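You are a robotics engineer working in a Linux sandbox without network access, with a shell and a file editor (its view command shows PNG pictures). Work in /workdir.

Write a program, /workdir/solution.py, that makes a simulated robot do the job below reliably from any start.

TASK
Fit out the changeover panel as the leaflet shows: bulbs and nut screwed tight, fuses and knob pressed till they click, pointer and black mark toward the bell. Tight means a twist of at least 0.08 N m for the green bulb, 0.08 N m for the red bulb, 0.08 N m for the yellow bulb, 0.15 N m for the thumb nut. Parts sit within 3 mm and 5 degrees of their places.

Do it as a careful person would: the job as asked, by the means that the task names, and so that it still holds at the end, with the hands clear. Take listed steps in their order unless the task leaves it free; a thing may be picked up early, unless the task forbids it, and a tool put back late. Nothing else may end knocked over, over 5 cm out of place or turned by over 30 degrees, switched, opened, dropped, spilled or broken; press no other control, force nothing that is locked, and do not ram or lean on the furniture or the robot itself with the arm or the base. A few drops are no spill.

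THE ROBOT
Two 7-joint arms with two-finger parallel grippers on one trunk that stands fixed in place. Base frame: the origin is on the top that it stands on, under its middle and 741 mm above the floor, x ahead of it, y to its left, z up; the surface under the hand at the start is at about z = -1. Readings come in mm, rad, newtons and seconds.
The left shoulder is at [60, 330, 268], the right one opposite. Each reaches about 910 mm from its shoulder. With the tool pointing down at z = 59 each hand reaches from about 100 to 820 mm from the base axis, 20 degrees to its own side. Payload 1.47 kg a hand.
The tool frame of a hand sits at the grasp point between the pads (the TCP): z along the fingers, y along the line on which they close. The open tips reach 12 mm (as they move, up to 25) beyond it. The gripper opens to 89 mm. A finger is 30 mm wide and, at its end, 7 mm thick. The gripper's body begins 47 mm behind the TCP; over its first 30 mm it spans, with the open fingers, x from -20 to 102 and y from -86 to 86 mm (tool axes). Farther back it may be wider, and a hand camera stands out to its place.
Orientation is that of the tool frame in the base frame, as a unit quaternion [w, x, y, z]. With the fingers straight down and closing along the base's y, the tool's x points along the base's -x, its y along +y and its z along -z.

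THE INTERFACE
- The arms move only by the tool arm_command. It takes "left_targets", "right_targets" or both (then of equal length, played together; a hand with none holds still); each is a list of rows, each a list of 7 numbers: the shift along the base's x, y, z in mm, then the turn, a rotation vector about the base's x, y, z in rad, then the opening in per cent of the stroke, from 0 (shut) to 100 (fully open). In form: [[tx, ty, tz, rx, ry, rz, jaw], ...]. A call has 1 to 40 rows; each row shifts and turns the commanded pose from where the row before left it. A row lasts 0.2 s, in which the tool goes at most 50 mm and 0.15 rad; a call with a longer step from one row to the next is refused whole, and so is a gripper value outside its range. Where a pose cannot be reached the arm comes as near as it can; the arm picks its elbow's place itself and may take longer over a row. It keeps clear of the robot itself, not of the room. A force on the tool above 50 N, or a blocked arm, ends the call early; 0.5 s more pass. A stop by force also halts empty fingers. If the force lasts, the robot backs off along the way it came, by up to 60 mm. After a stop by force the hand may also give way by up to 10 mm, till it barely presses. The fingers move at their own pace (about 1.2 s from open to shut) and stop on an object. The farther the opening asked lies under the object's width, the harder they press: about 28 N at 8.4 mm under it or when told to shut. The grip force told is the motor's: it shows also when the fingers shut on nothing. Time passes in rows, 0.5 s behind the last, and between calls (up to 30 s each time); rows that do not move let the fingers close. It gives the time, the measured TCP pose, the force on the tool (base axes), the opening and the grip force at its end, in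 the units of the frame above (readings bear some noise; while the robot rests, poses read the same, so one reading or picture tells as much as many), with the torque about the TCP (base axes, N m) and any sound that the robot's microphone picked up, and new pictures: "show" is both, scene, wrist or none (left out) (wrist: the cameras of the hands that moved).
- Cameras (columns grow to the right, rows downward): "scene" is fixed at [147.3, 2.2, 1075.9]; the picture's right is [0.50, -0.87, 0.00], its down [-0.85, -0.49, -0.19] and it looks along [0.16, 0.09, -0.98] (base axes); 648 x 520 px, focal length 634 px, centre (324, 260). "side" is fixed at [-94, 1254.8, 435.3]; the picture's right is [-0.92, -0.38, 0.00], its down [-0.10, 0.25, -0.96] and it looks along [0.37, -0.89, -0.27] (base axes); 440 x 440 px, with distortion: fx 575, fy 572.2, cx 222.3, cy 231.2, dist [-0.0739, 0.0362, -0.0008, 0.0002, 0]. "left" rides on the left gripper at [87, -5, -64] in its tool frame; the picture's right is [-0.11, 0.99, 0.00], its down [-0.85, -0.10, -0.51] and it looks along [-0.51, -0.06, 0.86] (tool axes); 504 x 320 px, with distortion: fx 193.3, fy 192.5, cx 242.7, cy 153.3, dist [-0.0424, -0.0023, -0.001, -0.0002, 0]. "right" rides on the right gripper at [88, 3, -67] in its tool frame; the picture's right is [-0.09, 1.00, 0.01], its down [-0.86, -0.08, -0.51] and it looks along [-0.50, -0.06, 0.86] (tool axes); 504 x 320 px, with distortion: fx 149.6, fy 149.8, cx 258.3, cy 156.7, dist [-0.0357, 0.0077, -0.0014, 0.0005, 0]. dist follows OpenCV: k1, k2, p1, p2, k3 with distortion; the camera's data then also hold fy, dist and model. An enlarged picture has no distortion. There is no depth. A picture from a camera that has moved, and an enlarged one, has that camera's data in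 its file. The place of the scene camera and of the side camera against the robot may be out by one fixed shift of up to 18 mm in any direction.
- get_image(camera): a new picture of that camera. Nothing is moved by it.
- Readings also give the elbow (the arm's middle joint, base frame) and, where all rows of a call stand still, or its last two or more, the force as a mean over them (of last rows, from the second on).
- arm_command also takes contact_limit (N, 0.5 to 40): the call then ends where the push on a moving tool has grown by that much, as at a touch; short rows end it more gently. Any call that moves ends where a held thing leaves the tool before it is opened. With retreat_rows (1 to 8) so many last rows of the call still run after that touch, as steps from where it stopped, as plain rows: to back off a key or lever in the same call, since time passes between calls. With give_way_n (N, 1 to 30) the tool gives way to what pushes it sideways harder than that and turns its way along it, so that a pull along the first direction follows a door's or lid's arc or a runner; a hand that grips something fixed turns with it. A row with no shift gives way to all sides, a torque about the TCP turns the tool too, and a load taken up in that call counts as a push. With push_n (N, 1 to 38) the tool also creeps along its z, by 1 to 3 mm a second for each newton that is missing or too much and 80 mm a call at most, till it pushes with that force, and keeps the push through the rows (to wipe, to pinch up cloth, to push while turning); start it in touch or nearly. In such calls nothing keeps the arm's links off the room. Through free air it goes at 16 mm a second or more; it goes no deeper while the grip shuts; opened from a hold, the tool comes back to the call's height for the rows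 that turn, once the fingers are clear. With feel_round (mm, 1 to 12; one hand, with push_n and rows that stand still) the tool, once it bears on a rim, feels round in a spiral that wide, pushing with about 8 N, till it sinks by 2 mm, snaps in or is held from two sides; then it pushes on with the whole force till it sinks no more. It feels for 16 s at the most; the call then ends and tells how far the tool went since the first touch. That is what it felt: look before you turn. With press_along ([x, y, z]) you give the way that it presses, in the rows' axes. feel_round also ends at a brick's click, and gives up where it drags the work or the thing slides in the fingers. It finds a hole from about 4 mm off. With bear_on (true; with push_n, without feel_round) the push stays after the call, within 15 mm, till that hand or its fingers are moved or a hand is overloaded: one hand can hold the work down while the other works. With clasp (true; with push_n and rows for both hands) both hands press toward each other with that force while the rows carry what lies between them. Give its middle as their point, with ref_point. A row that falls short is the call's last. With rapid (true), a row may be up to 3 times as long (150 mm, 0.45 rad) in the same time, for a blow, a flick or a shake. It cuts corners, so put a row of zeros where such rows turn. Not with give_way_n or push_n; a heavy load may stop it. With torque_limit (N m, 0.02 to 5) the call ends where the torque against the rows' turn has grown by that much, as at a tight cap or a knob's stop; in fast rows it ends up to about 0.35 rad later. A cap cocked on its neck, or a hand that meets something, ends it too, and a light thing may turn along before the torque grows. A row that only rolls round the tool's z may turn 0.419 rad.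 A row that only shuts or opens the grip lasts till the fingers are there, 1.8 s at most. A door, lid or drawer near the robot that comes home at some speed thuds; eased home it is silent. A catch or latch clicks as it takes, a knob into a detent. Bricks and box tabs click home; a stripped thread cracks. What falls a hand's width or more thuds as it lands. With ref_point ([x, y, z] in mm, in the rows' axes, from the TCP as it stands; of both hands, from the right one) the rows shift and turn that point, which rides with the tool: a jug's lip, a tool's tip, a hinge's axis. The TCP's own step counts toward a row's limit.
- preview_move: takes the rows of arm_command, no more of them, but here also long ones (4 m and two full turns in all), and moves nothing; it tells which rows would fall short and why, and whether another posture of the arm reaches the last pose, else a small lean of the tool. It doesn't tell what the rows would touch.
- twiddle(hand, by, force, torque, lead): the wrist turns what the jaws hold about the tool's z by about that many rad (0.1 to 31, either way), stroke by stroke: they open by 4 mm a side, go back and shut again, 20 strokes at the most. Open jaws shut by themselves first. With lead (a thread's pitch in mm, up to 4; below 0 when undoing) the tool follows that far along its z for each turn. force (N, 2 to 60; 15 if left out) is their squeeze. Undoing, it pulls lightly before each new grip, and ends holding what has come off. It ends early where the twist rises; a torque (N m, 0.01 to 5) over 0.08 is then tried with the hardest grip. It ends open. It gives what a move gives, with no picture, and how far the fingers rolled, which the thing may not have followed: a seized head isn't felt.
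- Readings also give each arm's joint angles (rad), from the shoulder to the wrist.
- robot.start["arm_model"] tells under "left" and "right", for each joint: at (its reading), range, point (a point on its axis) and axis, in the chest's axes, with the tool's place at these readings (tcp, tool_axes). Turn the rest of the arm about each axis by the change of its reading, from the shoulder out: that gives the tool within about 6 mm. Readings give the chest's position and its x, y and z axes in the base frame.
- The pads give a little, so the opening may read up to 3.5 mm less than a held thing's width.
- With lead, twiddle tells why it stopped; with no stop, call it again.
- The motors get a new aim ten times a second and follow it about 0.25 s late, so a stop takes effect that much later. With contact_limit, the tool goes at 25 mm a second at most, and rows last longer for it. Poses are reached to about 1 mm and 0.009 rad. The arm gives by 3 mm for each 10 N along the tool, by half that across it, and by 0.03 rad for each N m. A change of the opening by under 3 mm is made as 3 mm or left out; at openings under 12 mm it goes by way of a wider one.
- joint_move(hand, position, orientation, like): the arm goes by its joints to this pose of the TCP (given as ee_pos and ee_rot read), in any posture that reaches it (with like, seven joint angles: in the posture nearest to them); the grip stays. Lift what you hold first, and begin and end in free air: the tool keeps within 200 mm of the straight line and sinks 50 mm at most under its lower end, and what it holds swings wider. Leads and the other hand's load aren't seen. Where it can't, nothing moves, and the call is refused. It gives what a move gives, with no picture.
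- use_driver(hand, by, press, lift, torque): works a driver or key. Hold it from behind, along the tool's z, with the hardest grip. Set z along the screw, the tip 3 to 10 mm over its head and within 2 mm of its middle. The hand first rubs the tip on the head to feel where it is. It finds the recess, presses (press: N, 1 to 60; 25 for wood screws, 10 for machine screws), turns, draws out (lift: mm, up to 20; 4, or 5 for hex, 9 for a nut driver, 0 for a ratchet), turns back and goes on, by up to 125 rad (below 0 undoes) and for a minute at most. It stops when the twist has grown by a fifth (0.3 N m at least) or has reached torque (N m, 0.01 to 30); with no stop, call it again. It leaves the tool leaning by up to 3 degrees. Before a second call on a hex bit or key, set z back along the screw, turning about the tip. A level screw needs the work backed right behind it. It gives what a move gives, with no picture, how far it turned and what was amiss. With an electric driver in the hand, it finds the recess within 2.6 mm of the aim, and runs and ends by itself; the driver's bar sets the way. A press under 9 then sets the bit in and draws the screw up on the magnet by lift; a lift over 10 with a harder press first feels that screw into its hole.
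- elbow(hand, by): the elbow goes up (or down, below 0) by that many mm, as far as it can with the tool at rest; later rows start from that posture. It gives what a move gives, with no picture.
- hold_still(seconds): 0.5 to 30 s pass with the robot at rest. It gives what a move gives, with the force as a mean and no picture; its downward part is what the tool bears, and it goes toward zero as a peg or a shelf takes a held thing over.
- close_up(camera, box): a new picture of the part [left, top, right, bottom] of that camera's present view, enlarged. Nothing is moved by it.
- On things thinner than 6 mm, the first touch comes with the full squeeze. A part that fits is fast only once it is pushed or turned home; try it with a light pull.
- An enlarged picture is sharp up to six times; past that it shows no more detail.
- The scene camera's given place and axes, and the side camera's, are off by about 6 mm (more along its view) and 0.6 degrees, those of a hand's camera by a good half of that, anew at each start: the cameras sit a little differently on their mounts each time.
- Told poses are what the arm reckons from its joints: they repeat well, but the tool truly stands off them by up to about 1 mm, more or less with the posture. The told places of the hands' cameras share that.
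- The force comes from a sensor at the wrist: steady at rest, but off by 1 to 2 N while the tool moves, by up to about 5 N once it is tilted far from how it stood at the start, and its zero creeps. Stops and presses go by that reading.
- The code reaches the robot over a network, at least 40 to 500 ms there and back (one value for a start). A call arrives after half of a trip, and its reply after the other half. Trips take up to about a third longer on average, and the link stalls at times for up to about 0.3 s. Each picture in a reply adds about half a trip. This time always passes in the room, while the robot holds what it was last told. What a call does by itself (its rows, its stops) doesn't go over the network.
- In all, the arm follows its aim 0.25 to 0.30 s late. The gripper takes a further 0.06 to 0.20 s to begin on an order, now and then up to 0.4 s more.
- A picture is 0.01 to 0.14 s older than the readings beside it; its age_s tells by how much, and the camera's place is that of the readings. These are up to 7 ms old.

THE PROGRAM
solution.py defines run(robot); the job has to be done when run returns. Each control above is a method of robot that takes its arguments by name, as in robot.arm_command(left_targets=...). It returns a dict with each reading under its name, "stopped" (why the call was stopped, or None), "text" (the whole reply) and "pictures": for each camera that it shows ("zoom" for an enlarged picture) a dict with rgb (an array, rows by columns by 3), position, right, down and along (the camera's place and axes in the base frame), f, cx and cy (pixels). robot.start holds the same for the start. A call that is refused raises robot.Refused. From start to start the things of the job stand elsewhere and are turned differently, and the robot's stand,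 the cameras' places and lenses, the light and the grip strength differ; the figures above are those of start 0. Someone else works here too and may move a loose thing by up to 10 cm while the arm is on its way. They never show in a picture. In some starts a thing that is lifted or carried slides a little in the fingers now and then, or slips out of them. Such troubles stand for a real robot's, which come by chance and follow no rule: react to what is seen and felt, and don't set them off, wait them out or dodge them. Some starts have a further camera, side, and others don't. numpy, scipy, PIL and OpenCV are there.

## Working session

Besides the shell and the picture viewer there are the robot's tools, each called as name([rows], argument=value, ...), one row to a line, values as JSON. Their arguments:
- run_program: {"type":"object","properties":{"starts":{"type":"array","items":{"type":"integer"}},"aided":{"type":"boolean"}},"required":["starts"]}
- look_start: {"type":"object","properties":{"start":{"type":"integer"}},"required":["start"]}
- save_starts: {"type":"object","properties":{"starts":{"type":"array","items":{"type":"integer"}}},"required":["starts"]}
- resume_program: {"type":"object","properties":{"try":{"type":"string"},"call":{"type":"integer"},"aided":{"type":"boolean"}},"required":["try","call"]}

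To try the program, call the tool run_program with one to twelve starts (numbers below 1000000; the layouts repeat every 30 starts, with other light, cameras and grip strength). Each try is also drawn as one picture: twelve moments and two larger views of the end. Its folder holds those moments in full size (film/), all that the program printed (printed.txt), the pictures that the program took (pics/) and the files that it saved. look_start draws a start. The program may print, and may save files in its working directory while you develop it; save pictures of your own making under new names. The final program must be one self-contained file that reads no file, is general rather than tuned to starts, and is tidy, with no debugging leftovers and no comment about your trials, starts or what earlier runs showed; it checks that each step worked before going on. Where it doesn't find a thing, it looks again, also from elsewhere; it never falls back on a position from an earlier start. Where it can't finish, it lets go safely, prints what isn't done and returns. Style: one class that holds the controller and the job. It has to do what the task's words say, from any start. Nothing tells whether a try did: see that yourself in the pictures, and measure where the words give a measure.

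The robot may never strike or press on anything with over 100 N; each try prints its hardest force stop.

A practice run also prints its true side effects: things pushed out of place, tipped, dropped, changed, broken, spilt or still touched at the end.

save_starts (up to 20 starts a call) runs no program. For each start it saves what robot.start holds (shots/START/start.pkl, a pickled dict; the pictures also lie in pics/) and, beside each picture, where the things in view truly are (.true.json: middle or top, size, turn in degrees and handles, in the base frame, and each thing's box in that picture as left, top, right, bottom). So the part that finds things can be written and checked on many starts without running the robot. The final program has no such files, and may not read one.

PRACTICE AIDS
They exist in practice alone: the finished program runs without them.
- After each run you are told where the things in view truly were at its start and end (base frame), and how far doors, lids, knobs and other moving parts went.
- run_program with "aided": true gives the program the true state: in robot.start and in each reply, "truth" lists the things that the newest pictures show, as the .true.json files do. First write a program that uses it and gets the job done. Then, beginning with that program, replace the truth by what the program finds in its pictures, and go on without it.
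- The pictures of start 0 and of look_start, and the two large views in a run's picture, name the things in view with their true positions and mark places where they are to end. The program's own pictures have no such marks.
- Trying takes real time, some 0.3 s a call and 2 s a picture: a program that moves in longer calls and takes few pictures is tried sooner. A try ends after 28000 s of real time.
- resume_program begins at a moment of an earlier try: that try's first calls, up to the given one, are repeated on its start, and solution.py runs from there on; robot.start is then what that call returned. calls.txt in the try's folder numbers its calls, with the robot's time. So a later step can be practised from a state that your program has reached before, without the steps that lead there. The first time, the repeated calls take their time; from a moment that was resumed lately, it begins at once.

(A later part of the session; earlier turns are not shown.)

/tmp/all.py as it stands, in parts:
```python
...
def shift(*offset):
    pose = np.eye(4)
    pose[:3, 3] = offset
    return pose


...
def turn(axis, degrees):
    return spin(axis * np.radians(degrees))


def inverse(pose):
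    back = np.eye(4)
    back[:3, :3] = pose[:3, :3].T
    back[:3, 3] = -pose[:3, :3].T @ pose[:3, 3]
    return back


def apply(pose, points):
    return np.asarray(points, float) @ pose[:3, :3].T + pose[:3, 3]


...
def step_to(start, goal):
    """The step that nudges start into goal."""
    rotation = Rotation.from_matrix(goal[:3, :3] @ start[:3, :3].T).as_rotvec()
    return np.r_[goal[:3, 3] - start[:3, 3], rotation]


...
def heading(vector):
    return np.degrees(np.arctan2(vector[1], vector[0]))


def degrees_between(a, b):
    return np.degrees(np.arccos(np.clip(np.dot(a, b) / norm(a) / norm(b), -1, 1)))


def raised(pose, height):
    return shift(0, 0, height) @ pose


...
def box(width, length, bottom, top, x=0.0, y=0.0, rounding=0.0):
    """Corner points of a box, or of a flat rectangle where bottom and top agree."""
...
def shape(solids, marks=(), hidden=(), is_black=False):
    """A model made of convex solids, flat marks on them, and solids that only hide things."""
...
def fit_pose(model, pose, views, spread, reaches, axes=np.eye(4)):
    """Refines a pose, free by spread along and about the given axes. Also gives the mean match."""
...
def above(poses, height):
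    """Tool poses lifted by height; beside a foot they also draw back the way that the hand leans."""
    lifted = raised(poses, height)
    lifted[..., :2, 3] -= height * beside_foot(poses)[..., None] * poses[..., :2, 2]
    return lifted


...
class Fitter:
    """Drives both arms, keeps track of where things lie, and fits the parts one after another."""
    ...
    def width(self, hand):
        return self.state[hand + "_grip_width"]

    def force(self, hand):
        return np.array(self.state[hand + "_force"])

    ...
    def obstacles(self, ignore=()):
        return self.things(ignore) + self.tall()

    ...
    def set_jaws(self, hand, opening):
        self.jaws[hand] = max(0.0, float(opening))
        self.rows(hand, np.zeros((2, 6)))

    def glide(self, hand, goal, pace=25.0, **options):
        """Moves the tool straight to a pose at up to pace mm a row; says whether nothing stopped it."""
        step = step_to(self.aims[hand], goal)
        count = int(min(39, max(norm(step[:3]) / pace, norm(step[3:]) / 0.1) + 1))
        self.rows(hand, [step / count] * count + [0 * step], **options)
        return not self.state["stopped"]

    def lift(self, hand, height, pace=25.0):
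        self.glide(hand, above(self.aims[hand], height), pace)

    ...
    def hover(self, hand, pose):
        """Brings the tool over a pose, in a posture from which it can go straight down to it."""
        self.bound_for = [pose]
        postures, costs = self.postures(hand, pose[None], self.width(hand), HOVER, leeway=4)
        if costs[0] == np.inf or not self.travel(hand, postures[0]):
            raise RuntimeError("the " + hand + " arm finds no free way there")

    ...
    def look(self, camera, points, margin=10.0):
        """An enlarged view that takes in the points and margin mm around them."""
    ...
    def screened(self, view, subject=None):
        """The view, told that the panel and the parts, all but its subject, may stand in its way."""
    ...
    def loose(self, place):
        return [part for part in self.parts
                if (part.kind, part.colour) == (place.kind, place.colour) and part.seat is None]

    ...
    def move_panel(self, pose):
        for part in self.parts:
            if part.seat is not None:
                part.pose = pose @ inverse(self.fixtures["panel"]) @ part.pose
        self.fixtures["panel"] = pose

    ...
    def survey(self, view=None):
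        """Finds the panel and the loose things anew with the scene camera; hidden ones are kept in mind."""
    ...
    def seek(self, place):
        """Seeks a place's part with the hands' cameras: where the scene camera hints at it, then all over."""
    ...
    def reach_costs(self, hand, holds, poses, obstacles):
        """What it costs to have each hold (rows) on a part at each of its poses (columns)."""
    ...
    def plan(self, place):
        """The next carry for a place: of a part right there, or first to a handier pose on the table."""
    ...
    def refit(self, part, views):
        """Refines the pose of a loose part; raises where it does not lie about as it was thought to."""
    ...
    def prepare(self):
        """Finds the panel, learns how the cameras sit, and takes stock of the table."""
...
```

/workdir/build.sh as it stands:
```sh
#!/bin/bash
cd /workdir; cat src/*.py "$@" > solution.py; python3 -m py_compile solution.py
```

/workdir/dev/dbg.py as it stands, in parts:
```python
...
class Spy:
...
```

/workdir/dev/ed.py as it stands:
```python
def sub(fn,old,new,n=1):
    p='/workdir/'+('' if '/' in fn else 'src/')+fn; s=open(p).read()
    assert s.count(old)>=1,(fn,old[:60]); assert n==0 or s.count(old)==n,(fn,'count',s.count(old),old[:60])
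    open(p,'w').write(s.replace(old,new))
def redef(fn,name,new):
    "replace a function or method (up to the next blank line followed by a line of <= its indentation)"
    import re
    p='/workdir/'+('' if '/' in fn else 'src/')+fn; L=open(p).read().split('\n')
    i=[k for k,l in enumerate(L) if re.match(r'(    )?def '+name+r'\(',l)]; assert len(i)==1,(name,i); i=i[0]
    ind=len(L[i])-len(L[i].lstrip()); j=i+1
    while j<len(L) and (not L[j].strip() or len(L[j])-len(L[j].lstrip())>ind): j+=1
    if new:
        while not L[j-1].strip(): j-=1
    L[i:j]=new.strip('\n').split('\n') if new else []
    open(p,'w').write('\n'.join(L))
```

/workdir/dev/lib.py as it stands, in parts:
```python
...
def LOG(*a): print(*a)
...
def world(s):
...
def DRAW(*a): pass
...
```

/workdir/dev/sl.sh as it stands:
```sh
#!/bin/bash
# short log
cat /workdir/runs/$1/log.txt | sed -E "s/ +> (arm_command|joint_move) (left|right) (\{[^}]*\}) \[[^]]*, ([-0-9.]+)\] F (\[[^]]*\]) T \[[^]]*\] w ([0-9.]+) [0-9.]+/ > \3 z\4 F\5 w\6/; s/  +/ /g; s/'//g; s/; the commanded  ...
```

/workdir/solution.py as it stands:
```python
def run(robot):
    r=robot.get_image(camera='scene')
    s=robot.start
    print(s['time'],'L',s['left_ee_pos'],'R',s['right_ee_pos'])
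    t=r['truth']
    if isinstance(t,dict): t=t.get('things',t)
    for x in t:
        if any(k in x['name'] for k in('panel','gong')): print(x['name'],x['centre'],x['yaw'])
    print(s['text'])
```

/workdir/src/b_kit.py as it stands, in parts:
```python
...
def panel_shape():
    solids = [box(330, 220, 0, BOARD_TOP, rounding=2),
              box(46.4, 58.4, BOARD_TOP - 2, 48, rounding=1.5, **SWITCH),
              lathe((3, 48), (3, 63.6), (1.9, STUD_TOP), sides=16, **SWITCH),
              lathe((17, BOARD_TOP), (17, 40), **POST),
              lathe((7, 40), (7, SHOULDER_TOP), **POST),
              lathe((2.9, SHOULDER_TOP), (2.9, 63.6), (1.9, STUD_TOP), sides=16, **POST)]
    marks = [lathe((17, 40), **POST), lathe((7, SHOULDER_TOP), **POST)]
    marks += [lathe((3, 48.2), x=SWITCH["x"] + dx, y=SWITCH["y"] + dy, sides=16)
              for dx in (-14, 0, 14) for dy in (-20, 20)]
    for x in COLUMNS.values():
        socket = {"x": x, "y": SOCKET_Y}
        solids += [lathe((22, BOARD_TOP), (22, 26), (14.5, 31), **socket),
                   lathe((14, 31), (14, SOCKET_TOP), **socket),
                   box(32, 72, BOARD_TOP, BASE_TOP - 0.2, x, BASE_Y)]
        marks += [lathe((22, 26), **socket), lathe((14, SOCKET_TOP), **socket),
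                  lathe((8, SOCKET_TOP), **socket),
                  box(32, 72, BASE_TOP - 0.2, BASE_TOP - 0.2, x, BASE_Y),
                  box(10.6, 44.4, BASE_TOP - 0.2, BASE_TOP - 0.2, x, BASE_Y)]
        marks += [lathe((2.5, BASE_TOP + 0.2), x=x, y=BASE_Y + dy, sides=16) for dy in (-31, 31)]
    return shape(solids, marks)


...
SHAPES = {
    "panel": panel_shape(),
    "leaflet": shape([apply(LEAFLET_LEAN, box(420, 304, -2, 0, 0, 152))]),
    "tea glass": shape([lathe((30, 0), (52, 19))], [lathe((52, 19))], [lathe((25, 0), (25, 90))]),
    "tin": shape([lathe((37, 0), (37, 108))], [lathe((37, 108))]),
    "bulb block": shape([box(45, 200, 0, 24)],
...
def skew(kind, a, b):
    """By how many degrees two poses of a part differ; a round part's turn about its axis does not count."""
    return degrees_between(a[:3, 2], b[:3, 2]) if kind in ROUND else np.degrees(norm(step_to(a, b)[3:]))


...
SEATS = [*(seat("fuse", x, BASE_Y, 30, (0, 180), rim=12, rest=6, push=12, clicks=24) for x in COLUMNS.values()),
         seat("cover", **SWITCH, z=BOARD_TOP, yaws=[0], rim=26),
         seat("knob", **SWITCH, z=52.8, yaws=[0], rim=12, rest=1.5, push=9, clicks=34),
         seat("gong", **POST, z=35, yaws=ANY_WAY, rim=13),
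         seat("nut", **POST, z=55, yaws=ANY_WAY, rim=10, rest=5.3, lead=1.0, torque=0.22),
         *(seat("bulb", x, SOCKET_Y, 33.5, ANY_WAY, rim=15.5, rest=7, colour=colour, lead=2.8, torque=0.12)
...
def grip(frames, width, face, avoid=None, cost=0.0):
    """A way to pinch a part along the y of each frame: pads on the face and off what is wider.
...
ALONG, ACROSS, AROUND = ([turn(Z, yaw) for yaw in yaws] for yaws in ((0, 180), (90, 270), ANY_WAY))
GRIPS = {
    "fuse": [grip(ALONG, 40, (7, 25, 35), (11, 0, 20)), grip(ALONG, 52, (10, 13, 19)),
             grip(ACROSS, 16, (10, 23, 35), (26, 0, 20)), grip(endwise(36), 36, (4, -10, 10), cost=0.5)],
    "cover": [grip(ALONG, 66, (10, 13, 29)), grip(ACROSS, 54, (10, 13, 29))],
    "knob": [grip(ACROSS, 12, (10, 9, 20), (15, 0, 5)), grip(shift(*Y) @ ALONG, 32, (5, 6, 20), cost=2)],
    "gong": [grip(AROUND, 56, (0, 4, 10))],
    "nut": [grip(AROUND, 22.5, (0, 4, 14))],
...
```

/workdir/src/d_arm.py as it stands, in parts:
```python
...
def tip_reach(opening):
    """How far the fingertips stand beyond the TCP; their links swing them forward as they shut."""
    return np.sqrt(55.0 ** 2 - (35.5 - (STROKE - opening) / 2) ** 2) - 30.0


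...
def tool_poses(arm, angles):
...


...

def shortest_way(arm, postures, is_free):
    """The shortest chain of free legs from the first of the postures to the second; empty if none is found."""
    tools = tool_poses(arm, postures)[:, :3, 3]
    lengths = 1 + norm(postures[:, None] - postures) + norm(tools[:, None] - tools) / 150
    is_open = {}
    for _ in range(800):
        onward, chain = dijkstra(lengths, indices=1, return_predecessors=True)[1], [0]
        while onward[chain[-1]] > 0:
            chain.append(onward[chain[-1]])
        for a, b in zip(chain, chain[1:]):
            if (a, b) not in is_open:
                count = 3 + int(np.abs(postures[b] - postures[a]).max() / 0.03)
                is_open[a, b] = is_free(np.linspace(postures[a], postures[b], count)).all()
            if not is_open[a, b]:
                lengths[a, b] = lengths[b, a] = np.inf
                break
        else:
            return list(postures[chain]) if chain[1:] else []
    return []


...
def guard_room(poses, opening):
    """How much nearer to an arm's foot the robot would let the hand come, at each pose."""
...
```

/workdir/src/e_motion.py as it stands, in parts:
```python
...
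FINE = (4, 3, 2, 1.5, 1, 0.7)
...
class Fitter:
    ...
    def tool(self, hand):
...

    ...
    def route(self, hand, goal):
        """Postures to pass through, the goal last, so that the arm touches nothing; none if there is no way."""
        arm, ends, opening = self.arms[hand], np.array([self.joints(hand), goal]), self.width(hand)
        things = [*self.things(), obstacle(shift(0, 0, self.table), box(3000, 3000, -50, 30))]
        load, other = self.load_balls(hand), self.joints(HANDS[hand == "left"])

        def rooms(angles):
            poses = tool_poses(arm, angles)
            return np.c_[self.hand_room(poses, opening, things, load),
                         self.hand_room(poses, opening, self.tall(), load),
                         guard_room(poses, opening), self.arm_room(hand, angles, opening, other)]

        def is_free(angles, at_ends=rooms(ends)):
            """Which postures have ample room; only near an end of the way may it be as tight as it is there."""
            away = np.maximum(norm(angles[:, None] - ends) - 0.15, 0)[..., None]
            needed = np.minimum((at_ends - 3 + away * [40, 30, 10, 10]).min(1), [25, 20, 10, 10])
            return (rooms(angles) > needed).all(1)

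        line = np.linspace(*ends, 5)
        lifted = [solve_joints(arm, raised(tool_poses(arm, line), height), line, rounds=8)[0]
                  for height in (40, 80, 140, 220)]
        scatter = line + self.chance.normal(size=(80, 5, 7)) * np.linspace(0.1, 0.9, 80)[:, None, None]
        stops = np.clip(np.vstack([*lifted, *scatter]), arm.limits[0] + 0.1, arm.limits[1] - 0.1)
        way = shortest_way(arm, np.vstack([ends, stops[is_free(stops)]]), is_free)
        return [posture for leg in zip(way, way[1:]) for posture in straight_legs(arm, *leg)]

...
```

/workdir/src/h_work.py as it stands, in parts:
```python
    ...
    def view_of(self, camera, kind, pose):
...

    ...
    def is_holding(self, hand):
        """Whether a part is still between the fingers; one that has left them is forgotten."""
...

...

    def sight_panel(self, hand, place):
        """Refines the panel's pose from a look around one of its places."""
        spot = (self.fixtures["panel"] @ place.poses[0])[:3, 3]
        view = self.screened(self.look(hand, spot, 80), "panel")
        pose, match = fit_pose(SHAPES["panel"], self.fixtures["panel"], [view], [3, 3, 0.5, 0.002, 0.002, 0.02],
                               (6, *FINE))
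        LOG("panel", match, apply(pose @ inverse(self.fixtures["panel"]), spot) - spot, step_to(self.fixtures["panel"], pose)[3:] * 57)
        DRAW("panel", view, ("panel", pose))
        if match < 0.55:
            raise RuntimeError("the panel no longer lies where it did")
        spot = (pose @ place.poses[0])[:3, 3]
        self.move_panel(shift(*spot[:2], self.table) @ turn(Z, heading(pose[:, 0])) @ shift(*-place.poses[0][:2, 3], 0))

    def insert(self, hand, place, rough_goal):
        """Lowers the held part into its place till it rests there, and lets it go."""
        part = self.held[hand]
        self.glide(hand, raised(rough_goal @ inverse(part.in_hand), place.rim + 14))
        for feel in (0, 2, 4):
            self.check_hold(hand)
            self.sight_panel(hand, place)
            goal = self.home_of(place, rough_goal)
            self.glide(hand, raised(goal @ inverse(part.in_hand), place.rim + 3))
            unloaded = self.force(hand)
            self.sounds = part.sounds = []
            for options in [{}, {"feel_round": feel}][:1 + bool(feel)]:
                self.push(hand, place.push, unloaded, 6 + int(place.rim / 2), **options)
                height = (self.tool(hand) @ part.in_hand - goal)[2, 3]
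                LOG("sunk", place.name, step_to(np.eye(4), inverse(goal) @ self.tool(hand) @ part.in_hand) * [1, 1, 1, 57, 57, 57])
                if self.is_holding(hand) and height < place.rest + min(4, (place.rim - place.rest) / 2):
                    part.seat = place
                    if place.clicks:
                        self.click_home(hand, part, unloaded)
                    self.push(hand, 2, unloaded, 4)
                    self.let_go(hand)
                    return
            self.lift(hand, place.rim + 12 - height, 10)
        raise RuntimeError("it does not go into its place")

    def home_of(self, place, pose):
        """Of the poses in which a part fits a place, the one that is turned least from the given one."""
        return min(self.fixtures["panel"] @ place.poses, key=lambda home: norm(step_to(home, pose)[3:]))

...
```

```bash
cd /workdir && cat > /tmp/e.py <<'E'
exec(open('/workdir/dev/ed.py').read())
sub('b_kit.py','''    return shape(solids, marks)
''','''    return shape(solids, marks, [box(331.5, 221.5, 0, 4)])  # the board's lower edge is lost in its shadow
''')
redef('h_work.py','sight_panel','''    def sight_panel(self, hand, place):
        """Refines the panel's pose from a look around one of its places; it has moved far only if that is clear."""
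        panel, home = self.fixtures["panel"], place.poses[0][:3, 3]
        view = self.screened(self.look(hand, apply(panel, home), 80), "panel")
        near = fit_pose(SHAPES["panel"], panel, [view], [1, 1, 0.5, 0.002, 0.002, 0.006], (2, *FINE[2:]))
        far = fit_pose(SHAPES["panel"], panel, [view], [3, 3, 0.5, 0.002, 0.002, 0.02], (6, *FINE))
        pose, match = far if far[1] > near[1] + 0.08 else near
        LOG("panel", match, apply(pose, home) - apply(panel, home), step_to(panel, pose)[3:] * 57, near[1], far[1])
        DRAW("panel", view, ("panel", pose))
        if match < 0.55:
            raise RuntimeError("the panel no longer lies where it did")
        self.move_panel(shift(*apply(pose, home)[:2], self.table) @ turn(Z, heading(pose[:, 0])) @ shift(*-home[:2], 0))
''')
sub('h_work.py','''                if self.is_holding(hand) and height < place.rest + min(4, (place.rim - place.rest) / 2):
''','''                if height < place.rest + min(4, (place.rim - place.rest) / 2) and self.has_followed(hand):
''')
sub('h_work.py','''    def home_of(self''','''    def has_followed(self, hand):
        """Whether the held part has gone down with the hand, and not slid or swung aside in the fingers."""
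        if not self.is_holding(hand):
            return False
        part = self.held[hand]
        pose = self.tool(hand) @ part.in_hand
        view = self.screened(self.view_of(hand, part.kind, pose), part)
        found, match = fit_pose(SHAPES[part.kind], pose, [view], [1.5, 1.5, 1, 0.04, 0.04, 0.04], FINE[1:])
        LOG("followed", part.kind, match, step_to(pose, found) * [1, 1, 1, 57, 57, 57], skew(part.kind, pose, found))
        DRAW("followed", view, (part.kind, found))
        return match > 0.4

    def home_of(self''')
sub('b_kit.py','"gong": [grip(AROUND, 56, (0, 4, 10))]','"gong": [grip(AROUND, 56, (6, 4, 9))]')
sub('e_motion.py','shortest_way(arm, np.vstack([ends, stops[is_free(stops)]]), is_free)','shortest_way(arm, np.vstack([ends, stops[is_free(stops)]]), is_free, 1 if load is None else 4)')
sub('d_arm.py','''def shortest_way(arm, postures, is_free):
    """The shortest chain of free legs from the first of the postures to the second; empty if none is found."""
    tools = tool_poses(arm, postures)[:, :3, 3]
''','''def shortest_way(arm, postures, is_free, climb):
    """The shortest chain of free legs from the first posture to the second, where height counts climb times."""
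    tools = tool_poses(arm, postures)[:, :3, 3] * [1, 1, climb]
''')
E
python3 /tmp/e.py; cat > /tmp/t.py <<'E'
exec(open('/workdir/dev/lib.py').read())
for s in (6,36,10,14,7):
    f=world(s)
    for face in ((0,4,10),(6,4,9),(8,3,8)):
        GRIPS['gong']=[grip(AROUND,56,face)]
        c=f.plan(SEATS[5]); T=c.part.pose@c.hold.pose
        print(s,face,c.hand,c.is_last,round(c.cost,2),'lean',round(degrees_between(T[:3,2],-Z)),'contact in tool',apply(inverse(c.hold.pose),[0,0,7])-[0,0,tip_reach(56)],guard_room(T[None],c.hold.opening),c.hold.opening)
E
python3 /tmp/t.py
```

```text
6 (0, 4, 10) right True 1.43 lean 30 contact in tool [10.5 -0.  -3.4] [32.8] 74
6 (6, 4, 9) right True 1.84 lean 30 contact in tool [10.25 -0.   -3.27] [33.05] 74
6 (8, 3, 8) right True 2.2 lean 30 contact in tool [11.25  0.   -4.13] [32.01] 74
36 (0, 4, 10) left True 1.01 lean 30 contact in tool [10.5 -0.  -3.4] [182.67] 74
36 (6, 4, 9) left True 1.3 lean 25 contact in tool [ 5.79 -0.   -1.65] [182.83] 74
36 (8, 3, 8) left True 1.57 lean 20 contact in tool [ 5.49 -0.   -2.32] [188.74] 74
10 (0, 4, 10) left True 0.66 lean 15 contact in tool [-10.5   0.   -4.1] [284.13] 74
10 (6, 4, 9) right True 0.69 lean 0 contact in tool [ 0.  0. -5.] [274.95] 74
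10 (8, 3, 8) right True 0.78 lean 0 contact in tool [-0.  0. -5.] [274.95] 74
14 (0, 4, 10) right True 0.67 lean 15 contact in tool [10.5  0.  -4.1] [192.74] 74
14 (6, 4, 9) right True 0.73 lean 0 contact in tool [ 0.  0. -5.] [172.31] 74
14 (8, 3, 8) right True 0.82 lean 0 contact in tool [-0.  0. -5.] [172.31] 74
7 (0, 4, 10) left True 0.63 lean 15 contact in tool [-10.5   0.   -4.1] [82.89] 74
7 (6, 4, 9) left True 0.78 lean 15 contact in tool [-7.37 -0.   -3.52] [94.91] 74
7 (8, 3, 8) left True 1.06 lean 15 contact in tool [-5.61 -0.   -2.96] [93.47] 74
```

```bash
cd /workdir && grep -B1 "PLAN gong" runs/031_start11/log.txt runs/031_start18/log.txt | cut -c1-200; cat > dev/exp_gong.py <<'E'
def run(robot):
    try:
        f=Fitter(Spy(robot)); _F[0]=f; f.prepare()
        pl=SEATS[5]; way=GRIPS['gong'][0]
        for tilt,aside,low,sq in [(-30,10.5,1.5,9),(-30,7,1.5,9),(-30,4,1.5,9),(-30,13,1.5,9),(-30,10.5,0,9),(-30,7,0,9),(-30,10.5,1.5,4),(-20,5,1.5,9),(-20,10,1.5,9),(-45,10,1.5,9),(-45,7,1,9),(-45,12,1,9),(0,0,8,9),(0,12,2,9)]:
            part=f.loose(pl)[0]
            A=turn(Y,tilt)@DOWN; s=-np.sign(A[2,0])
            T=shift(0,0,7)@A@shift(-s*aside,0,-tip_reach(56))
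            T=T@shift(0,0,(apply(T,[15*s,0,tip_reach(56)])[2]-low)/-T[2,2])
            H=[SimpleNamespace(pose=fr@T,width=56+9-sq,opening=74) for fr in AROUND]
            C={h:f.reach_costs(h,H,part.pose[None],f.obstacles([part]))[:,0] for h in HANDS}
            hand=min(HANDS,key=lambda h:C[h].min()); hold=H[C[hand].argmin()]
            f.set_jaws(hand,74); f.hover(hand,part.pose@hold.pose); views=[f.view_of(hand,'gong',part.pose)]
            f.refit(part,views); f.glide(hand,above(part.pose@hold.pose,40)); f.glide(hand,part.pose@hold.pose,contact_limit=5)
            f.refit(part,[*views,f.view_of(hand,'gong',part.pose)]); f.glide(hand,part.pose@hold.pose); P=f.aims[hand]
            f.set_jaws(hand,56-sq); W=[f.width(hand)]; F=f.force(hand)
            for d in (6,25,-25):
                f.glide(hand,raised(f.aims[hand],d)); W.append(f.width(hand))
            print(tilt,aside,low,sq,W,F,apply(f.tool(hand)@inverse(f.aims[hand])@P,[15*s,0,tip_reach(56)])[2].round(1)-f.table.round(1))
            if W[-1]>52.5: f.glide(hand,P,5,contact_limit=3)
            f.set_jaws(hand,74); f.lift(hand,70)
            if W[-1]<=52.5: f.survey(); f.seek(pl)
    except (Exception,Cap): LOG(traceback.format_exc()); print('CRASH',traceback.format_exc())
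E
./build.sh dev/dbg.py dev/exp_gong.py
```

```text
runs/031_start11/log.txt-[370 c225] SAVED 225
runs/031_start11/log.txt:[370 c225] PLAN gong left True 0.67 56 74 0.05 [ 118.61 -193.4    -0.9 ] 0.05 [ 466.3  -232.92   34.14] 0.00
--
runs/031_start18/log.txt-[486 c277] SAVED 277
runs/031_start18/log.txt:[486 c277] PLAN gong left True 0.38 56 74 0.31 [ 278.03 -273.44   -5.59] 0.31 [335.98 -80.77  29.48] 0.00
```

run_program(starts=[12])

```text
start 12: the program ran to its end; ended at 287 s after 187 calls; force stops 0; side effects: none; picture: runs/034_start12/film.png
truly, at the start (base frame, mm): changeover panel middle [305.0, -141.0, 23.0], turned -86.0 degrees; switch cover middle [271.0, -408.0, 6.0], turned -85.0 degrees; bell gong middle [298.0, -533.0, 1.0], turned -19.0 degrees; green bulb middle [407.0, 288.0, 5.0], turned 59.0 degrees; red bulb middle [462.0, -168.0, 5.0], turned -54.0 degrees; yellow bulb middle [102.0, -131.0, 5.0], turned -25.0 degrees; porcelain fuse middle [455.0, 6.0, 2.0], turned -100.0 degrees; porcelain fuse middle [77.0, 198.0, 2.0], turned -152.0 degrees; porcelain fuse middle [182.0, 254.0, 2.0], turned -3.0 degrees; pointer knob middle [417.0, -450.0, 1.0], turned 108.0 degrees; thumb nut middle [564.0, -499.0, -2.0], turned 119.0 degrees; leaflet middle [636.0, -104.0, 123.0], turned -85.0 degrees; bulb block middle [287.0, 120.0, 3.0], turned -85.0 degrees; grooved block middle [275.0, 197.0, 0.0], turned -89.0 degrees
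truly, at the end (base frame, mm): changeover panel middle [305.0, -141.0, 23.0], turned -86.0 degrees; switch cover middle [271.0, -408.0, 6.0], turned -85.0 degrees; bell gong middle [295.0, -535.0, 1.0], turned -18.0 degrees; green bulb middle [407.0, 288.0, 5.0], turned 59.0 degrees; red bulb middle [462.0, -168.0, 5.0], turned -54.0 degrees; yellow bulb middle [102.0, -131.0, 5.0], turned -25.0 degrees; porcelain fuse middle [455.0, 6.0, 2.0], turned -100.0 degrees; porcelain fuse middle [77.0, 198.0, 2.0], turned -152.0 degrees; porcelain fuse middle [182.0, 254.0, 2.0], turned -3.0 degrees; pointer knob middle [417.0, -450.0, 1.0], turned 108.0 degrees; thumb nut middle [564.0, -499.0, -2.0], turned 119.0 degrees; scrap tray middle [187.0, 1010.0, 2.0], turned -85.0 degrees; tomato paste tin middle [585.0, 812.0, 48.0], turned -72.0 degrees
-30 10.5 1.5 9 [56.1, 56.1, 56.1, 56.1] [-0.2  0.5  0.2] 1.4000000000000004
-30 7 1.5 9 [56.1, 56.1, 56.1, 56.1] [-0.3  0.1  0. ] 1.5
-30 4 1.5 9 [56.1, 56.1, 56.1, 56.1] [ 0.6 -0.1  2.6] 0.9000000000000004
-30 13 1.5 9 [56.1, 56.1, 56.1, 56.1] [-0.1  0.2 -0.3] 1.3000000000000007
-30 10.5 0 9 [54.0, 54.0, 54.0, 54.0] [1.1 0.4 3.2] 0.3000000000000007
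-30 7 0 9 [56.1, 56.1, 56.1, 56.1] [0.7 0.  2.9] -0.09999999999999964
-30 10.5 1.5 4 [56.1, 56.1, 56.1, 56.1] [-0.2  0.1  0. ] 0.9000000000000004
-20 5 1.5 9 [56.1, 56.1, 56.1, 56.1] [ 0.3 -0.4  0.3] 1.200000000000001
-20 10 1.5 9 [54.0, 54.0, 54.0, 54.0] [ 0.  -0.3  0.7] 1.200000000000001
CRASH Traceback (most recent call last):
  File "solution.py", line 1927, in run
    f.set_jaws(hand,74); f.hover(hand,part.pose@hold.pose); views=[f.view_of(hand,'gong',part.pose)]
                         ~~~~~~~^^^^^^^^^^^^^^^^^^^^^^^^^^
  File "solution.py", line 1052, in hover
    raise RuntimeError("the " + hand + " arm finds no free way there")
RuntimeError: the left arm finds no free way there
```

```bash
cd /workdir
sed -i 's/\\|\\] calib/\\|\\] way\\|\\] located\\|\\] calib/' dev/sl.sh && ./build.sh dev/dbg.py dev/main.py
```

```text
(no output)
```

run_program(starts=[12,4,36,15,17,19,5,8,13,16])

```text
start 12: the program ran to its end; ended at 1281 s after 536 calls; force stops 0; side effects: none; picture: runs/035_start12/film.png
truly, at the start (base frame, mm): changeover panel middle [305.0, -141.0, 23.0], turned -86.0 degrees; switch cover middle [271.0, -408.0, 6.0], turned -85.0 degrees; bell gong middle [298.0, -533.0, 1.0], turned -19.0 degrees; green bulb middle [407.0, 288.0, 5.0], turned 59.0 degrees; red bulb middle [462.0, -168.0, 5.0], turned -54.0 degrees; yellow bulb middle [102.0, -131.0, 5.0], turned -25.0 degrees; porcelain fuse middle [455.0, 6.0, 2.0], turned -100.0 degrees; porcelain fuse middle [77.0, 198.0, 2.0], turned -152.0 degrees; porcelain fuse middle [182.0, 254.0, 2.0], turned -3.0 degrees; pointer knob middle [417.0, -450.0, 1.0], turned 108.0 degrees; thumb nut middle [564.0, -499.0, -2.0], turned 119.0 degrees; leaflet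 middle [636.0, -104.0, 123.0], turned -85.0 degrees; bulb block middle [287.0, 120.0, 3.0], turned -85.0 degrees; grooved block middle [275.0, 197.0, 0.0], turned -89.0 degrees
truly, at the end (base frame, mm): changeover panel middle [306.0, -141.0, 23.0], turned -86.0 degrees; switch cover middle [263.0, -252.0, 28.0], turned -86.0 degrees; bell gong middle [377.0, -244.0, 35.0], turned 67.0 degrees; green bulb middle [366.0, -11.0, 54.0], turned -119.0 degrees; red bulb middle [371.0, -78.0, 54.0], turned 157.0 degrees; yellow bulb middle [376.0, -144.0, 54.0], turned -168.0 degrees; porcelain fuse middle [247.0, -20.0, 39.0], turned 94.0 degrees; porcelain fuse middle [252.0, -87.0, 39.0], turned 94.0 degrees; porcelain fuse middle [257.0, -153.0, 39.0], turned -86.0 degrees; pointer knob middle [265.0, -252.0, 54.0], turned -86.0 degrees; thumb nut middle [377.0, -244.0, 52.0], turned -139.0 degrees; scrap tray middle [187.0, 1010.0, 2.0], turned -85.0 degrees; tomato paste tin middle [585.0, 812.0, 48.0], turned -72.0 degrees
fuse: it has slid too far in the fingers
gong: the fingers met something on their way down
The panel is fitted out.

start 4: the program ran to its end; ended at 1157 s after 468 calls; force stops 0; side effects: none; picture: runs/035_start4/film.png
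truly, at the start (base frame, mm): changeover panel middle [357.0, -85.0, 23.0], turned -72.0 degrees; switch cover middle [282.0, -467.0, 5.0], turned -92.0 degrees; bell gong middle [340.0, -354.0, 0.0], turned -164.0 degrees; green bulb middle [472.0, 205.0, 4.0], turned 20.0 degrees; red bulb middle [105.0, 158.0, 4.0], turned 120.0 degrees; yellow bulb middle [157.0, -43.0, 4.0], turned -99.0 degrees; porcelain fuse middle [167.0, 306.0, 1.0], turned 21.0 degrees; porcelain fuse middle [415.0, 328.0, 1.0], turned -63.0 degrees; porcelain fuse middle [304.0, 323.0, 1.0], turned -91.0 degrees; pointer knob middle [89.0, -192.0, 1.0], turned -177.0 degrees; thumb nut middle [474.0, -376.0, -3.0], turned 62.0 degrees; bulb block middle [283.0, 159.0, 2.0], turned -77.0 degrees; grooved block middle [291.0, 247.0, 0.0], turned -83.0 degrees; leaflet middle [656.0, -45.0, 123.0], turned -82.0 degrees
truly, at the end (base frame, mm): changeover panel middle [356.0, -85.0, 23.0], turned -72.0 degrees; switch cover middle [344.0, -204.0, 27.0], turned -72.0 degrees; bell gong middle [451.0, -167.0, 35.0], turned -100.0 degrees; green bulb middle [383.0, 56.0, 54.0], turned 161.0 degrees; red bulb middle [404.0, -8.0, 54.0], turned 84.0 degrees; yellow bulb middle [425.0, -72.0, 54.0], turned 87.0 degrees; porcelain fuse middle [290.0, -46.0, 38.0], turned -72.0 degrees; porcelain fuse middle [312.0, -110.0, 38.0], turned -72.0 degrees; porcelain fuse middle [269.0, 18.0, 38.0], turned 109.0 degrees; pointer knob middle [344.0, -203.0, 54.0], turned -72.0 degrees; thumb nut middle [451.0, -167.0, 52.0], turned 102.0 degrees; tomato paste tin middle [551.0, 868.0, 48.0], turned -68.0 degrees; scrap tray middle [141.0, 1040.0, 1.0], turned -81.0 degrees
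fuse: it does not go into its place
The panel is fitted out.

start 36: the program ran to its end; ended at 927 s after 393 calls; force stops 0; side effects: none; picture: runs/035_start36/film.png
truly, at the start (base frame, mm): changeover panel middle [289.0, 192.0, 29.0], turned -80.0 degrees; switch cover middle [525.0, -129.0, 12.0], turned 176.0 degrees; bell gong middle [113.0, 1.0, 7.0], turned -77.0 degrees; green bulb middle [114.0, 243.0, 11.0], turned 122.0 degrees; red bulb middle [408.0, 471.0, 11.0], turned -6.0 degrees; yellow bulb middle [440.0, 243.0, 11.0], turned 31.0 degrees; porcelain fuse middle [16.0, 233.0, 8.0], turned -53.0 degrees; porcelain fuse middle [291.0, 632.0, 8.0], turned 49.0 degrees; porcelain fuse middle [72.0, 545.0, 8.0], turned -103.0 degrees; pointer knob middle [116.0, 100.0, 7.0], turned -180.0 degrees; thumb nut middle [396.0, -82.0, 4.0], turned 15.0 degrees; grooved block middle [272.0, 515.0, 6.0], turned -74.0 degrees; leaflet middle [607.0, 255.0, 129.0], turned -81.0 degrees; bulb block middle [252.0, 423.0, 9.0], turned -82.0 degrees; istikan tea glass middle [482.0, 739.0, 42.0], turned -65.0 degrees; blue-rimmed tea saucer middle [482.0, 739.0, 6.0], turned -77.0 degrees
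truly, at the end (base frame, mm): changeover panel middle [289.0, 192.0, 29.0], turned -80.0 degrees; switch cover middle [259.0, 76.0, 34.0], turned -79.0 degrees; bell gong middle [372.0, 98.0, 42.0], turned -20.0 degrees; green bulb middle [114.0, 243.0, 11.0], turned 122.0 degrees; red bulb middle [408.0, 471.0, 11.0], turned -6.0 degrees; yellow bulb middle [440.0, 243.0, 11.0], turned 31.0 degrees; porcelain fuse middle [230.0, 240.0, 45.0], turned -80.0 degrees; porcelain fuse middle [218.0, 306.0, 45.0], turned -80.0 degrees; porcelain fuse middle [242.0, 174.0, 45.0], turned -79.0 degrees; pointer knob middle [260.0, 77.0, 60.0], turned -79.0 degrees; thumb nut middle [372.0, 97.0, 59.0], turned 15.0 degrees; istikan tea glass middle [482.0, 739.0, 42.0], turned -65.0 degrees; grooved block middle [272.0, 515.0, 6.0], turned -74.0 degrees; blue-rimmed tea saucer middle [482.0, 739.0, 6.0], turned -77.0 degrees; bulb block middle [252.0, 423.0, 9.0], turned -82.0 degrees
green bulb: no hand can take it where it lies
green bulb: no hand can take it where it lies
green bulb: no hand can take it where it lies
green bulb: no hand can take it where it lies
green bulb: no hand can take it where it lies
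green bulb: no hand can take it where it lies
green bulb: no hand can take it where it lies
green bulb: no hand can take it where it lies
Not done: green bulb, red bulb, yellow bulb, the final check

start 15: the program ran to its end; ended at 2272 s after 1016 calls; force stops 0; side effects: none; picture: runs/035_start15/film.png
truly, at the start (base frame, mm): changeover panel middle [321.0, -26.0, 25.0], turned -98.0 degrees; switch cover middle [231.0, -373.0, 7.0], turned 43.0 degrees; bell gong middle [399.0, -298.0, 2.0], turned 123.0 degrees; green bulb middle [177.0, 371.0, 6.0], turned 47.0 degrees; red bulb middle [490.0, 280.0, 6.0], turned 19.0 degrees; yellow bulb middle [125.0, 83.0, 6.0], turned -28.0 degrees; porcelain fuse middle [142.0, 161.0, 3.0], turned -163.0 degrees; porcelain fuse middle [34.0, 138.0, 3.0], turned -105.0 degrees; porcelain fuse middle [491.0, 194.0, 3.0], turned -18.0 degrees; pointer knob middle [91.0, -162.0, 3.0], turned 170.0 degrees; thumb nut middle [343.0, -388.0, -1.0], turned -67.0 degrees; leaflet middle [599.0, -108.0, 125.0], turned -96.0 degrees; bulb block middle [297.0, 222.0, 4.0], turned -87.0 degrees; grooved block middle [296.0, 311.0, 2.0], turned -77.0 degrees
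truly, at the end (base frame, mm): changeover panel middle [321.0, -26.0, 25.0], turned -98.0 degrees; switch cover middle [256.0, -126.0, 29.0], turned -98.0 degrees; bell gong middle [369.0, -141.0, 37.0], turned 131.0 degrees; green bulb middle [408.0, 88.0, 56.0], turned 131.0 degrees; red bulb middle [398.0, 22.0, 56.0], turned 59.0 degrees; yellow bulb middle [389.0, -44.0, 56.0], turned 135.0 degrees; porcelain fuse middle [289.0, 105.0, 41.0], turned -98.0 degrees; porcelain fuse middle [280.0, 39.0, 40.0], turned 82.0 degrees; porcelain fuse middle [270.0, -28.0, 40.0], turned 82.0 degrees; pointer knob middle [257.0, -126.0, 56.0], turned -98.0 degrees; thumb nut middle [369.0, -142.0, 54.0], turned 24.0 degrees; scrap tray middle [314.0, 1097.0, 3.0], turned -92.0 degrees
fuse: it slipped out of the fingers
fuse: it is nowhere to be seen
knob: it is nowhere to be seen
knob: it is nowhere to be seen
nut: it slipped out of the fingers
The panel is fitted out.

start 17: the program ran to its end; ended at 1121 s after 487 calls; force stops 0; side effects: none; picture: runs/035_start17/film.png
truly, at the start (base frame, mm): changeover panel middle [382.0, -198.0, 29.0], turned -80.0 degrees; switch cover middle [242.0, -424.0, 11.0], turned -108.0 degrees; bell gong middle [396.0, -414.0, 6.0], turned -56.0 degrees; green bulb middle [104.0, -88.0, 10.0], turned -33.0 degrees; red bulb middle [159.0, -170.0, 10.0], turned 161.0 degrees; yellow bulb middle [418.0, 275.0, 10.0], turned -50.0 degrees; porcelain fuse middle [499.0, 9.0, 7.0], turned -91.0 degrees; porcelain fuse middle [138.0, 230.0, 7.0], turned 123.0 degrees; porcelain fuse middle [229.0, 250.0, 7.0], turned 14.0 degrees; pointer knob middle [536.0, -553.0, 7.0], turned -144.0 degrees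; thumb nut middle [187.0, -364.0, 3.0], turned 37.0 degrees; bulb block middle [361.0, 111.0, 8.0], turned -71.0 degrees; leaflet middle [683.0, -58.0, 129.0], turned -77.0 degrees; grooved block middle [295.0, 195.0, 6.0], turned -53.0 degrees
truly, at the end (base frame, mm): changeover panel middle [382.0, -198.0, 29.0], turned -80.0 degrees; switch cover middle [350.0, -313.0, 33.0], turned -80.0 degrees; bell gong middle [463.0, -294.0, 41.0], turned 13.0 degrees; green bulb middle [431.0, -63.0, 60.0], turned -136.0 degrees; red bulb middle [442.0, -129.0, 60.0], turned 92.0 degrees; yellow bulb middle [453.0, -195.0, 60.0], turned 168.0 degrees; porcelain fuse middle [324.0, -149.0, 44.0], turned 100.0 degrees; porcelain fuse middle [335.0, -215.0, 44.0], turned 99.0 degrees; porcelain fuse middle [312.0, -83.0, 44.0], turned 100.0 degrees; pointer knob middle [352.0, -313.0, 60.0], turned -81.0 degrees; thumb nut middle [463.0, -294.0, 58.0], turned 49.0 degrees; tomato paste tin middle [524.0, 810.0, 54.0], turned -65.0 degrees; scrap tray middle [104.0, 954.0, 7.0], turned -78.0 degrees
cover: the fingers met something on their way down
The panel is fitted out.

start 19: the program ran to its end; ended at 1104 s after 463 calls; force stops 0; side effects: none; picture: runs/035_start19/film.png
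truly, at the start (base frame, mm): changeover panel middle [334.0, -44.0, 27.0], turned -93.0 degrees; switch cover middle [193.0, -321.0, 9.0], turned 3.0 degrees; bell gong middle [273.0, -433.0, 4.0], turned -80.0 degrees; green bulb middle [491.0, 169.0, 8.0], turned 47.0 degrees; red bulb middle [95.0, 224.0, 8.0], turned 124.0 degrees; yellow bulb middle [513.0, 49.0, 8.0], turned 30.0 degrees; porcelain fuse middle [517.0, 240.0, 5.0], turned 70.0 degrees; porcelain fuse middle [170.0, 256.0, 5.0], turned -166.0 degrees; porcelain fuse middle [285.0, 411.0, 5.0], turned -12.0 degrees; pointer knob middle [505.0, -385.0, 5.0], turned 143.0 degrees; thumb nut middle [386.0, -267.0, 1.0], turned -41.0 degrees; bulb block middle [350.0, 210.0, 6.0], turned -94.0 degrees; grooved block middle [327.0, 322.0, 4.0], turned -103.0 degrees; leaflet middle [656.0, -53.0, 127.0], turned -90.0 degrees
truly, at the end (base frame, mm): changeover panel middle [334.0, -44.0, 27.0], turned -93.0 degrees; switch cover middle [279.0, -149.0, 31.0], turned -93.0 degrees; bell gong middle [392.0, -154.0, 39.0], turned -20.0 degrees; green bulb middle [409.0, 78.0, 58.0], turned -59.0 degrees; red bulb middle [406.0, 11.0, 58.0], turned -164.0 degrees; yellow bulb middle [403.0, -56.0, 58.0], turned 140.0 degrees; porcelain fuse middle [290.0, 84.0, 42.0], turned -93.0 degrees; porcelain fuse middle [283.0, -50.0, 42.0], turned -93.0 degrees; porcelain fuse middle [287.0, 17.0, 42.0], turned -93.0 degrees; pointer knob middle [280.0, -149.0, 58.0], turned -93.0 degrees; thumb nut middle [392.0, -155.0, 56.0], turned -20.0 degrees; scrap tray middle [380.0, 1105.0, 5.0], turned -94.0 degrees; broad beans tin middle [622.0, -551.0, 48.0], turned -65.0 degrees
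The panel is fitted out.

start 5: the program ran to its end; ended at 1099 s after 458 calls; force stops 0; side effects: none; picture: runs/035_start5/film.png
truly, at the start (base frame, mm): changeover panel middle [298.0, 62.0, 23.0], turned -104.0 degrees; switch cover middle [251.0, -363.0, 5.0], turned -82.0 degrees; bell gong middle [295.0, -199.0, 0.0], turned 51.0 degrees; green bulb middle [352.0, 279.0, 4.0], turned 49.0 degrees; red bulb middle [486.0, 250.0, 4.0], turned 122.0 degrees; yellow bulb middle [222.0, 366.0, 4.0], turned 130.0 degrees; porcelain fuse middle [359.0, 537.0, 1.0], turned 45.0 degrees; porcelain fuse middle [582.0, 368.0, 1.0], turned 30.0 degrees; porcelain fuse middle [494.0, 442.0, 1.0], turned 99.0 degrees; pointer knob middle [434.0, -229.0, 1.0], turned 79.0 degrees; thumb nut middle [239.0, -250.0, -3.0], turned -102.0 degrees; bulb block middle [332.0, 322.0, 2.0], turned -94.0 degrees; grooved block middle [317.0, 457.0, 0.0], turned -90.0 degrees; leaflet middle [649.0, 69.0, 123.0], turned -92.0 degrees
truly, at the end (base frame, mm): changeover panel middle [299.0, 62.0, 23.0], turned -104.0 degrees; switch cover middle [224.0, -31.0, 27.0], turned -104.0 degrees; bell gong middle [334.0, -59.0, 35.0], turned 174.0 degrees; green bulb middle [397.0, 166.0, 54.0], turned -179.0 degrees; red bulb middle [381.0, 101.0, 54.0], turned 129.0 degrees; yellow bulb middle [364.0, 36.0, 54.0], turned 156.0 degrees; porcelain fuse middle [264.0, 130.0, 38.0], turned -104.0 degrees; porcelain fuse middle [248.0, 65.0, 39.0], turned -104.0 degrees; porcelain fuse middle [281.0, 195.0, 38.0], turned -104.0 degrees; pointer knob middle [225.0, -31.0, 54.0], turned -104.0 degrees; thumb nut middle [334.0, -59.0, 52.0], turned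 -34.0 degrees; grooved block middle [317.0, 457.0, 0.0], turned -90.0 degrees; istikan tea glass middle [638.0, 598.0, 36.0], turned -124.0 degrees
The panel is fitted out.

start 8: the program ran to its end; ended at 1043 s after 418 calls; force stops 0; side effects: none; picture: runs/035_start8/film.png
truly, at the start (base frame, mm): changeover panel middle [313.0, -180.0, 26.0], turned -85.0 degrees; switch cover middle [342.0, -645.0, 9.0], turned 2.0 degrees; bell gong middle [375.0, -457.0, 4.0], turned -61.0 degrees; green bulb middle [135.0, 213.0, 8.0], turned -136.0 degrees; red bulb middle [460.0, 1.0, 8.0], turned 73.0 degrees; yellow bulb middle [295.0, 88.0, 8.0], turned 175.0 degrees; porcelain fuse middle [308.0, 271.0, 5.0], turned 53.0 degrees; porcelain fuse middle [479.0, 181.0, 5.0], turned 43.0 degrees; porcelain fuse middle [153.0, 50.0, 5.0], turned -5.0 degrees; pointer knob middle [491.0, -497.0, 4.0], turned -178.0 degrees; thumb nut middle [470.0, -331.0, 1.0], turned 178.0 degrees; bulb block middle [306.0, 49.0, 6.0], turned -84.0 degrees; grooved block middle [266.0, 145.0, 3.0], turned -81.0 degrees; leaflet middle [645.0, -199.0, 126.0], turned -81.0 degrees; istikan tea glass middle [625.0, 385.0, 39.0], turned -55.0 degrees; blue-rimmed tea saucer middle [625.0, 385.0, 3.0], turned -67.0 degrees
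truly, at the end (base frame, mm): changeover panel middle [314.0, -180.0, 26.0], turned -85.0 degrees; switch cover middle [273.0, -292.0, 31.0], turned -85.0 degrees; bell gong middle [388.0, -282.0, 39.0], turned -28.0 degrees; green bulb middle [372.0, -49.0, 57.0], turned -122.0 degrees; red bulb middle [378.0, -116.0, 57.0], turned 150.0 degrees; yellow bulb middle [384.0, -183.0, 57.0], turned -157.0 degrees; porcelain fuse middle [253.0, -60.0, 42.0], turned -85.0 degrees; porcelain fuse middle [259.0, -127.0, 42.0], turned 95.0 degrees; porcelain fuse middle [264.0, -194.0, 42.0], turned -85.0 degrees; pointer knob middle [275.0, -292.0, 57.0], turned -85.0 degrees; thumb nut middle [387.0, -282.0, 56.0], turned -179.0 degrees; tomato paste tin middle [594.0, 746.0, 51.0], turned -71.0 degrees
The panel is fitted out.

start 13: the program ran to its end; ended at 1265 s after 481 calls; force stops 0; side effects: none; picture: runs/035_start13/film.png
truly, at the start (base frame, mm): changeover panel middle [410.0, -176.0, 29.0], turned -82.0 degrees; switch cover middle [607.0, -404.0, 11.0], turned 95.0 degrees; bell gong middle [211.0, -397.0, 6.0], turned 87.0 degrees; green bulb middle [346.0, 229.0, 10.0], turned 148.0 degrees; red bulb middle [134.0, -203.0, 10.0], turned 126.0 degrees; yellow bulb middle [165.0, 201.0, 10.0], turned 75.0 degrees; porcelain fuse middle [84.0, 29.0, 7.0], turned 33.0 degrees; porcelain fuse middle [559.0, 158.0, 7.0], turned -124.0 degrees; porcelain fuse middle [467.0, 106.0, 7.0], turned 63.0 degrees; pointer knob middle [400.0, -513.0, 7.0], turned 101.0 degrees; thumb nut middle [235.0, -516.0, 3.0], turned 20.0 degrees; leaflet middle [659.0, -101.0, 129.0], turned -83.0 degrees; bulb block middle [319.0,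 46.0, 8.0], turned -81.0 degrees; grooved block middle [305.0, 129.0, 6.0], turned -81.0 degrees
truly, at the end (base frame, mm): changeover panel middle [410.0, -177.0, 29.0], turned -82.0 degrees; switch cover middle [376.0, -290.0, 33.0], turned -82.0 degrees; bell gong middle [488.0, -274.0, 41.0], turned -175.0 degrees; green bulb middle [461.0, -43.0, 60.0], turned -108.0 degrees; red bulb middle [470.0, -109.0, 60.0], turned 139.0 degrees; yellow bulb middle [480.0, -175.0, 60.0], turned 137.0 degrees; porcelain fuse middle [342.0, -60.0, 44.0], turned 98.0 degrees; porcelain fuse middle [361.0, -193.0, 44.0], turned -82.0 degrees; porcelain fuse middle [352.0, -126.0, 44.0], turned 98.0 degrees; pointer knob middle [377.0, -291.0, 60.0], turned -81.0 degrees; thumb nut middle [489.0, -274.0, 58.0], turned 94.0 degrees; scrap tray middle [149.0, 925.0, 7.0], turned -81.0 degrees; tomato paste tin middle [561.0, 759.0, 54.0], turned -67.0 degrees
knob: stopped (right hand): the held thing left the tool; the commanded pose is now the measured one
knob: stopped (right hand): the held thing left the tool; the commanded pose is now the measured one
The panel is fitted out.

start 16: the program ran to its end; ended at 1185 s after 504 calls; force stops 0; side effects: none; picture: runs/035_start16/film.png
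truly, at the start (base frame, mm): changeover panel middle [387.0, -117.0, 27.0], turned -77.0 degrees; switch cover middle [288.0, -507.0, 9.0], turned -141.0 degrees; bell gong middle [352.0, -377.0, 4.0], turned 8.0 degrees; green bulb middle [477.0, 177.0, 8.0], turned 107.0 degrees; red bulb middle [198.0, 246.0, 8.0], turned 152.0 degrees; yellow bulb middle [415.0, 311.0, 8.0], turned 73.0 degrees; porcelain fuse middle [282.0, 301.0, 5.0], turned 138.0 degrees; porcelain fuse middle [310.0, 144.0, 6.0], turned -77.0 degrees; porcelain fuse middle [123.0, -8.0, 5.0], turned -13.0 degrees; pointer knob middle [449.0, -381.0, 5.0], turned -157.0 degrees; thumb nut middle [205.0, -485.0, 1.0], turned -77.0 degrees; leaflet middle [640.0, -99.0, 127.0], turned -75.0 degrees; bulb block middle [287.0, 96.0, 6.0], turned -77.0 degrees; grooved block middle [268.0, 179.0, 4.0], turned -77.0 degrees
truly, at the end (base frame, mm): changeover panel middle [387.0, -117.0, 27.0], turned -77.0 degrees; switch cover middle [361.0, -233.0, 31.0], turned -77.0 degrees; bell gong middle [472.0, -209.0, 39.0], turned -37.0 degrees; green bulb middle [428.0, 20.0, 58.0], turned -83.0 degrees; red bulb middle [443.0, -45.0, 58.0], turned 158.0 degrees; yellow bulb middle [457.0, -111.0, 58.0], turned 124.0 degrees; porcelain fuse middle [326.0, -71.0, 42.0], turned 103.0 degrees; porcelain fuse middle [340.0, -137.0, 42.0], turned 102.0 degrees; porcelain fuse middle [311.0, -6.0, 42.0], turned 103.0 degrees; pointer knob middle [363.0, -233.0, 58.0], turned -77.0 degrees; thumb nut middle [473.0, -209.0, 56.0], turned 0.0 degrees; tomato paste tin middle [486.0, 824.0, 52.0], turned -64.0 degrees; scrap tray middle [64.0, 963.0, 5.0], turned -77.0 degrees; istikan tea glass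 middle [498.0, 479.0, 39.0], turned -33.0 degrees; blue-rimmed tea saucer middle [498.0, 479.0, 4.0], turned -46.0 degrees
fuse: it does not lie as it was thought to
The panel is fitted out.
```

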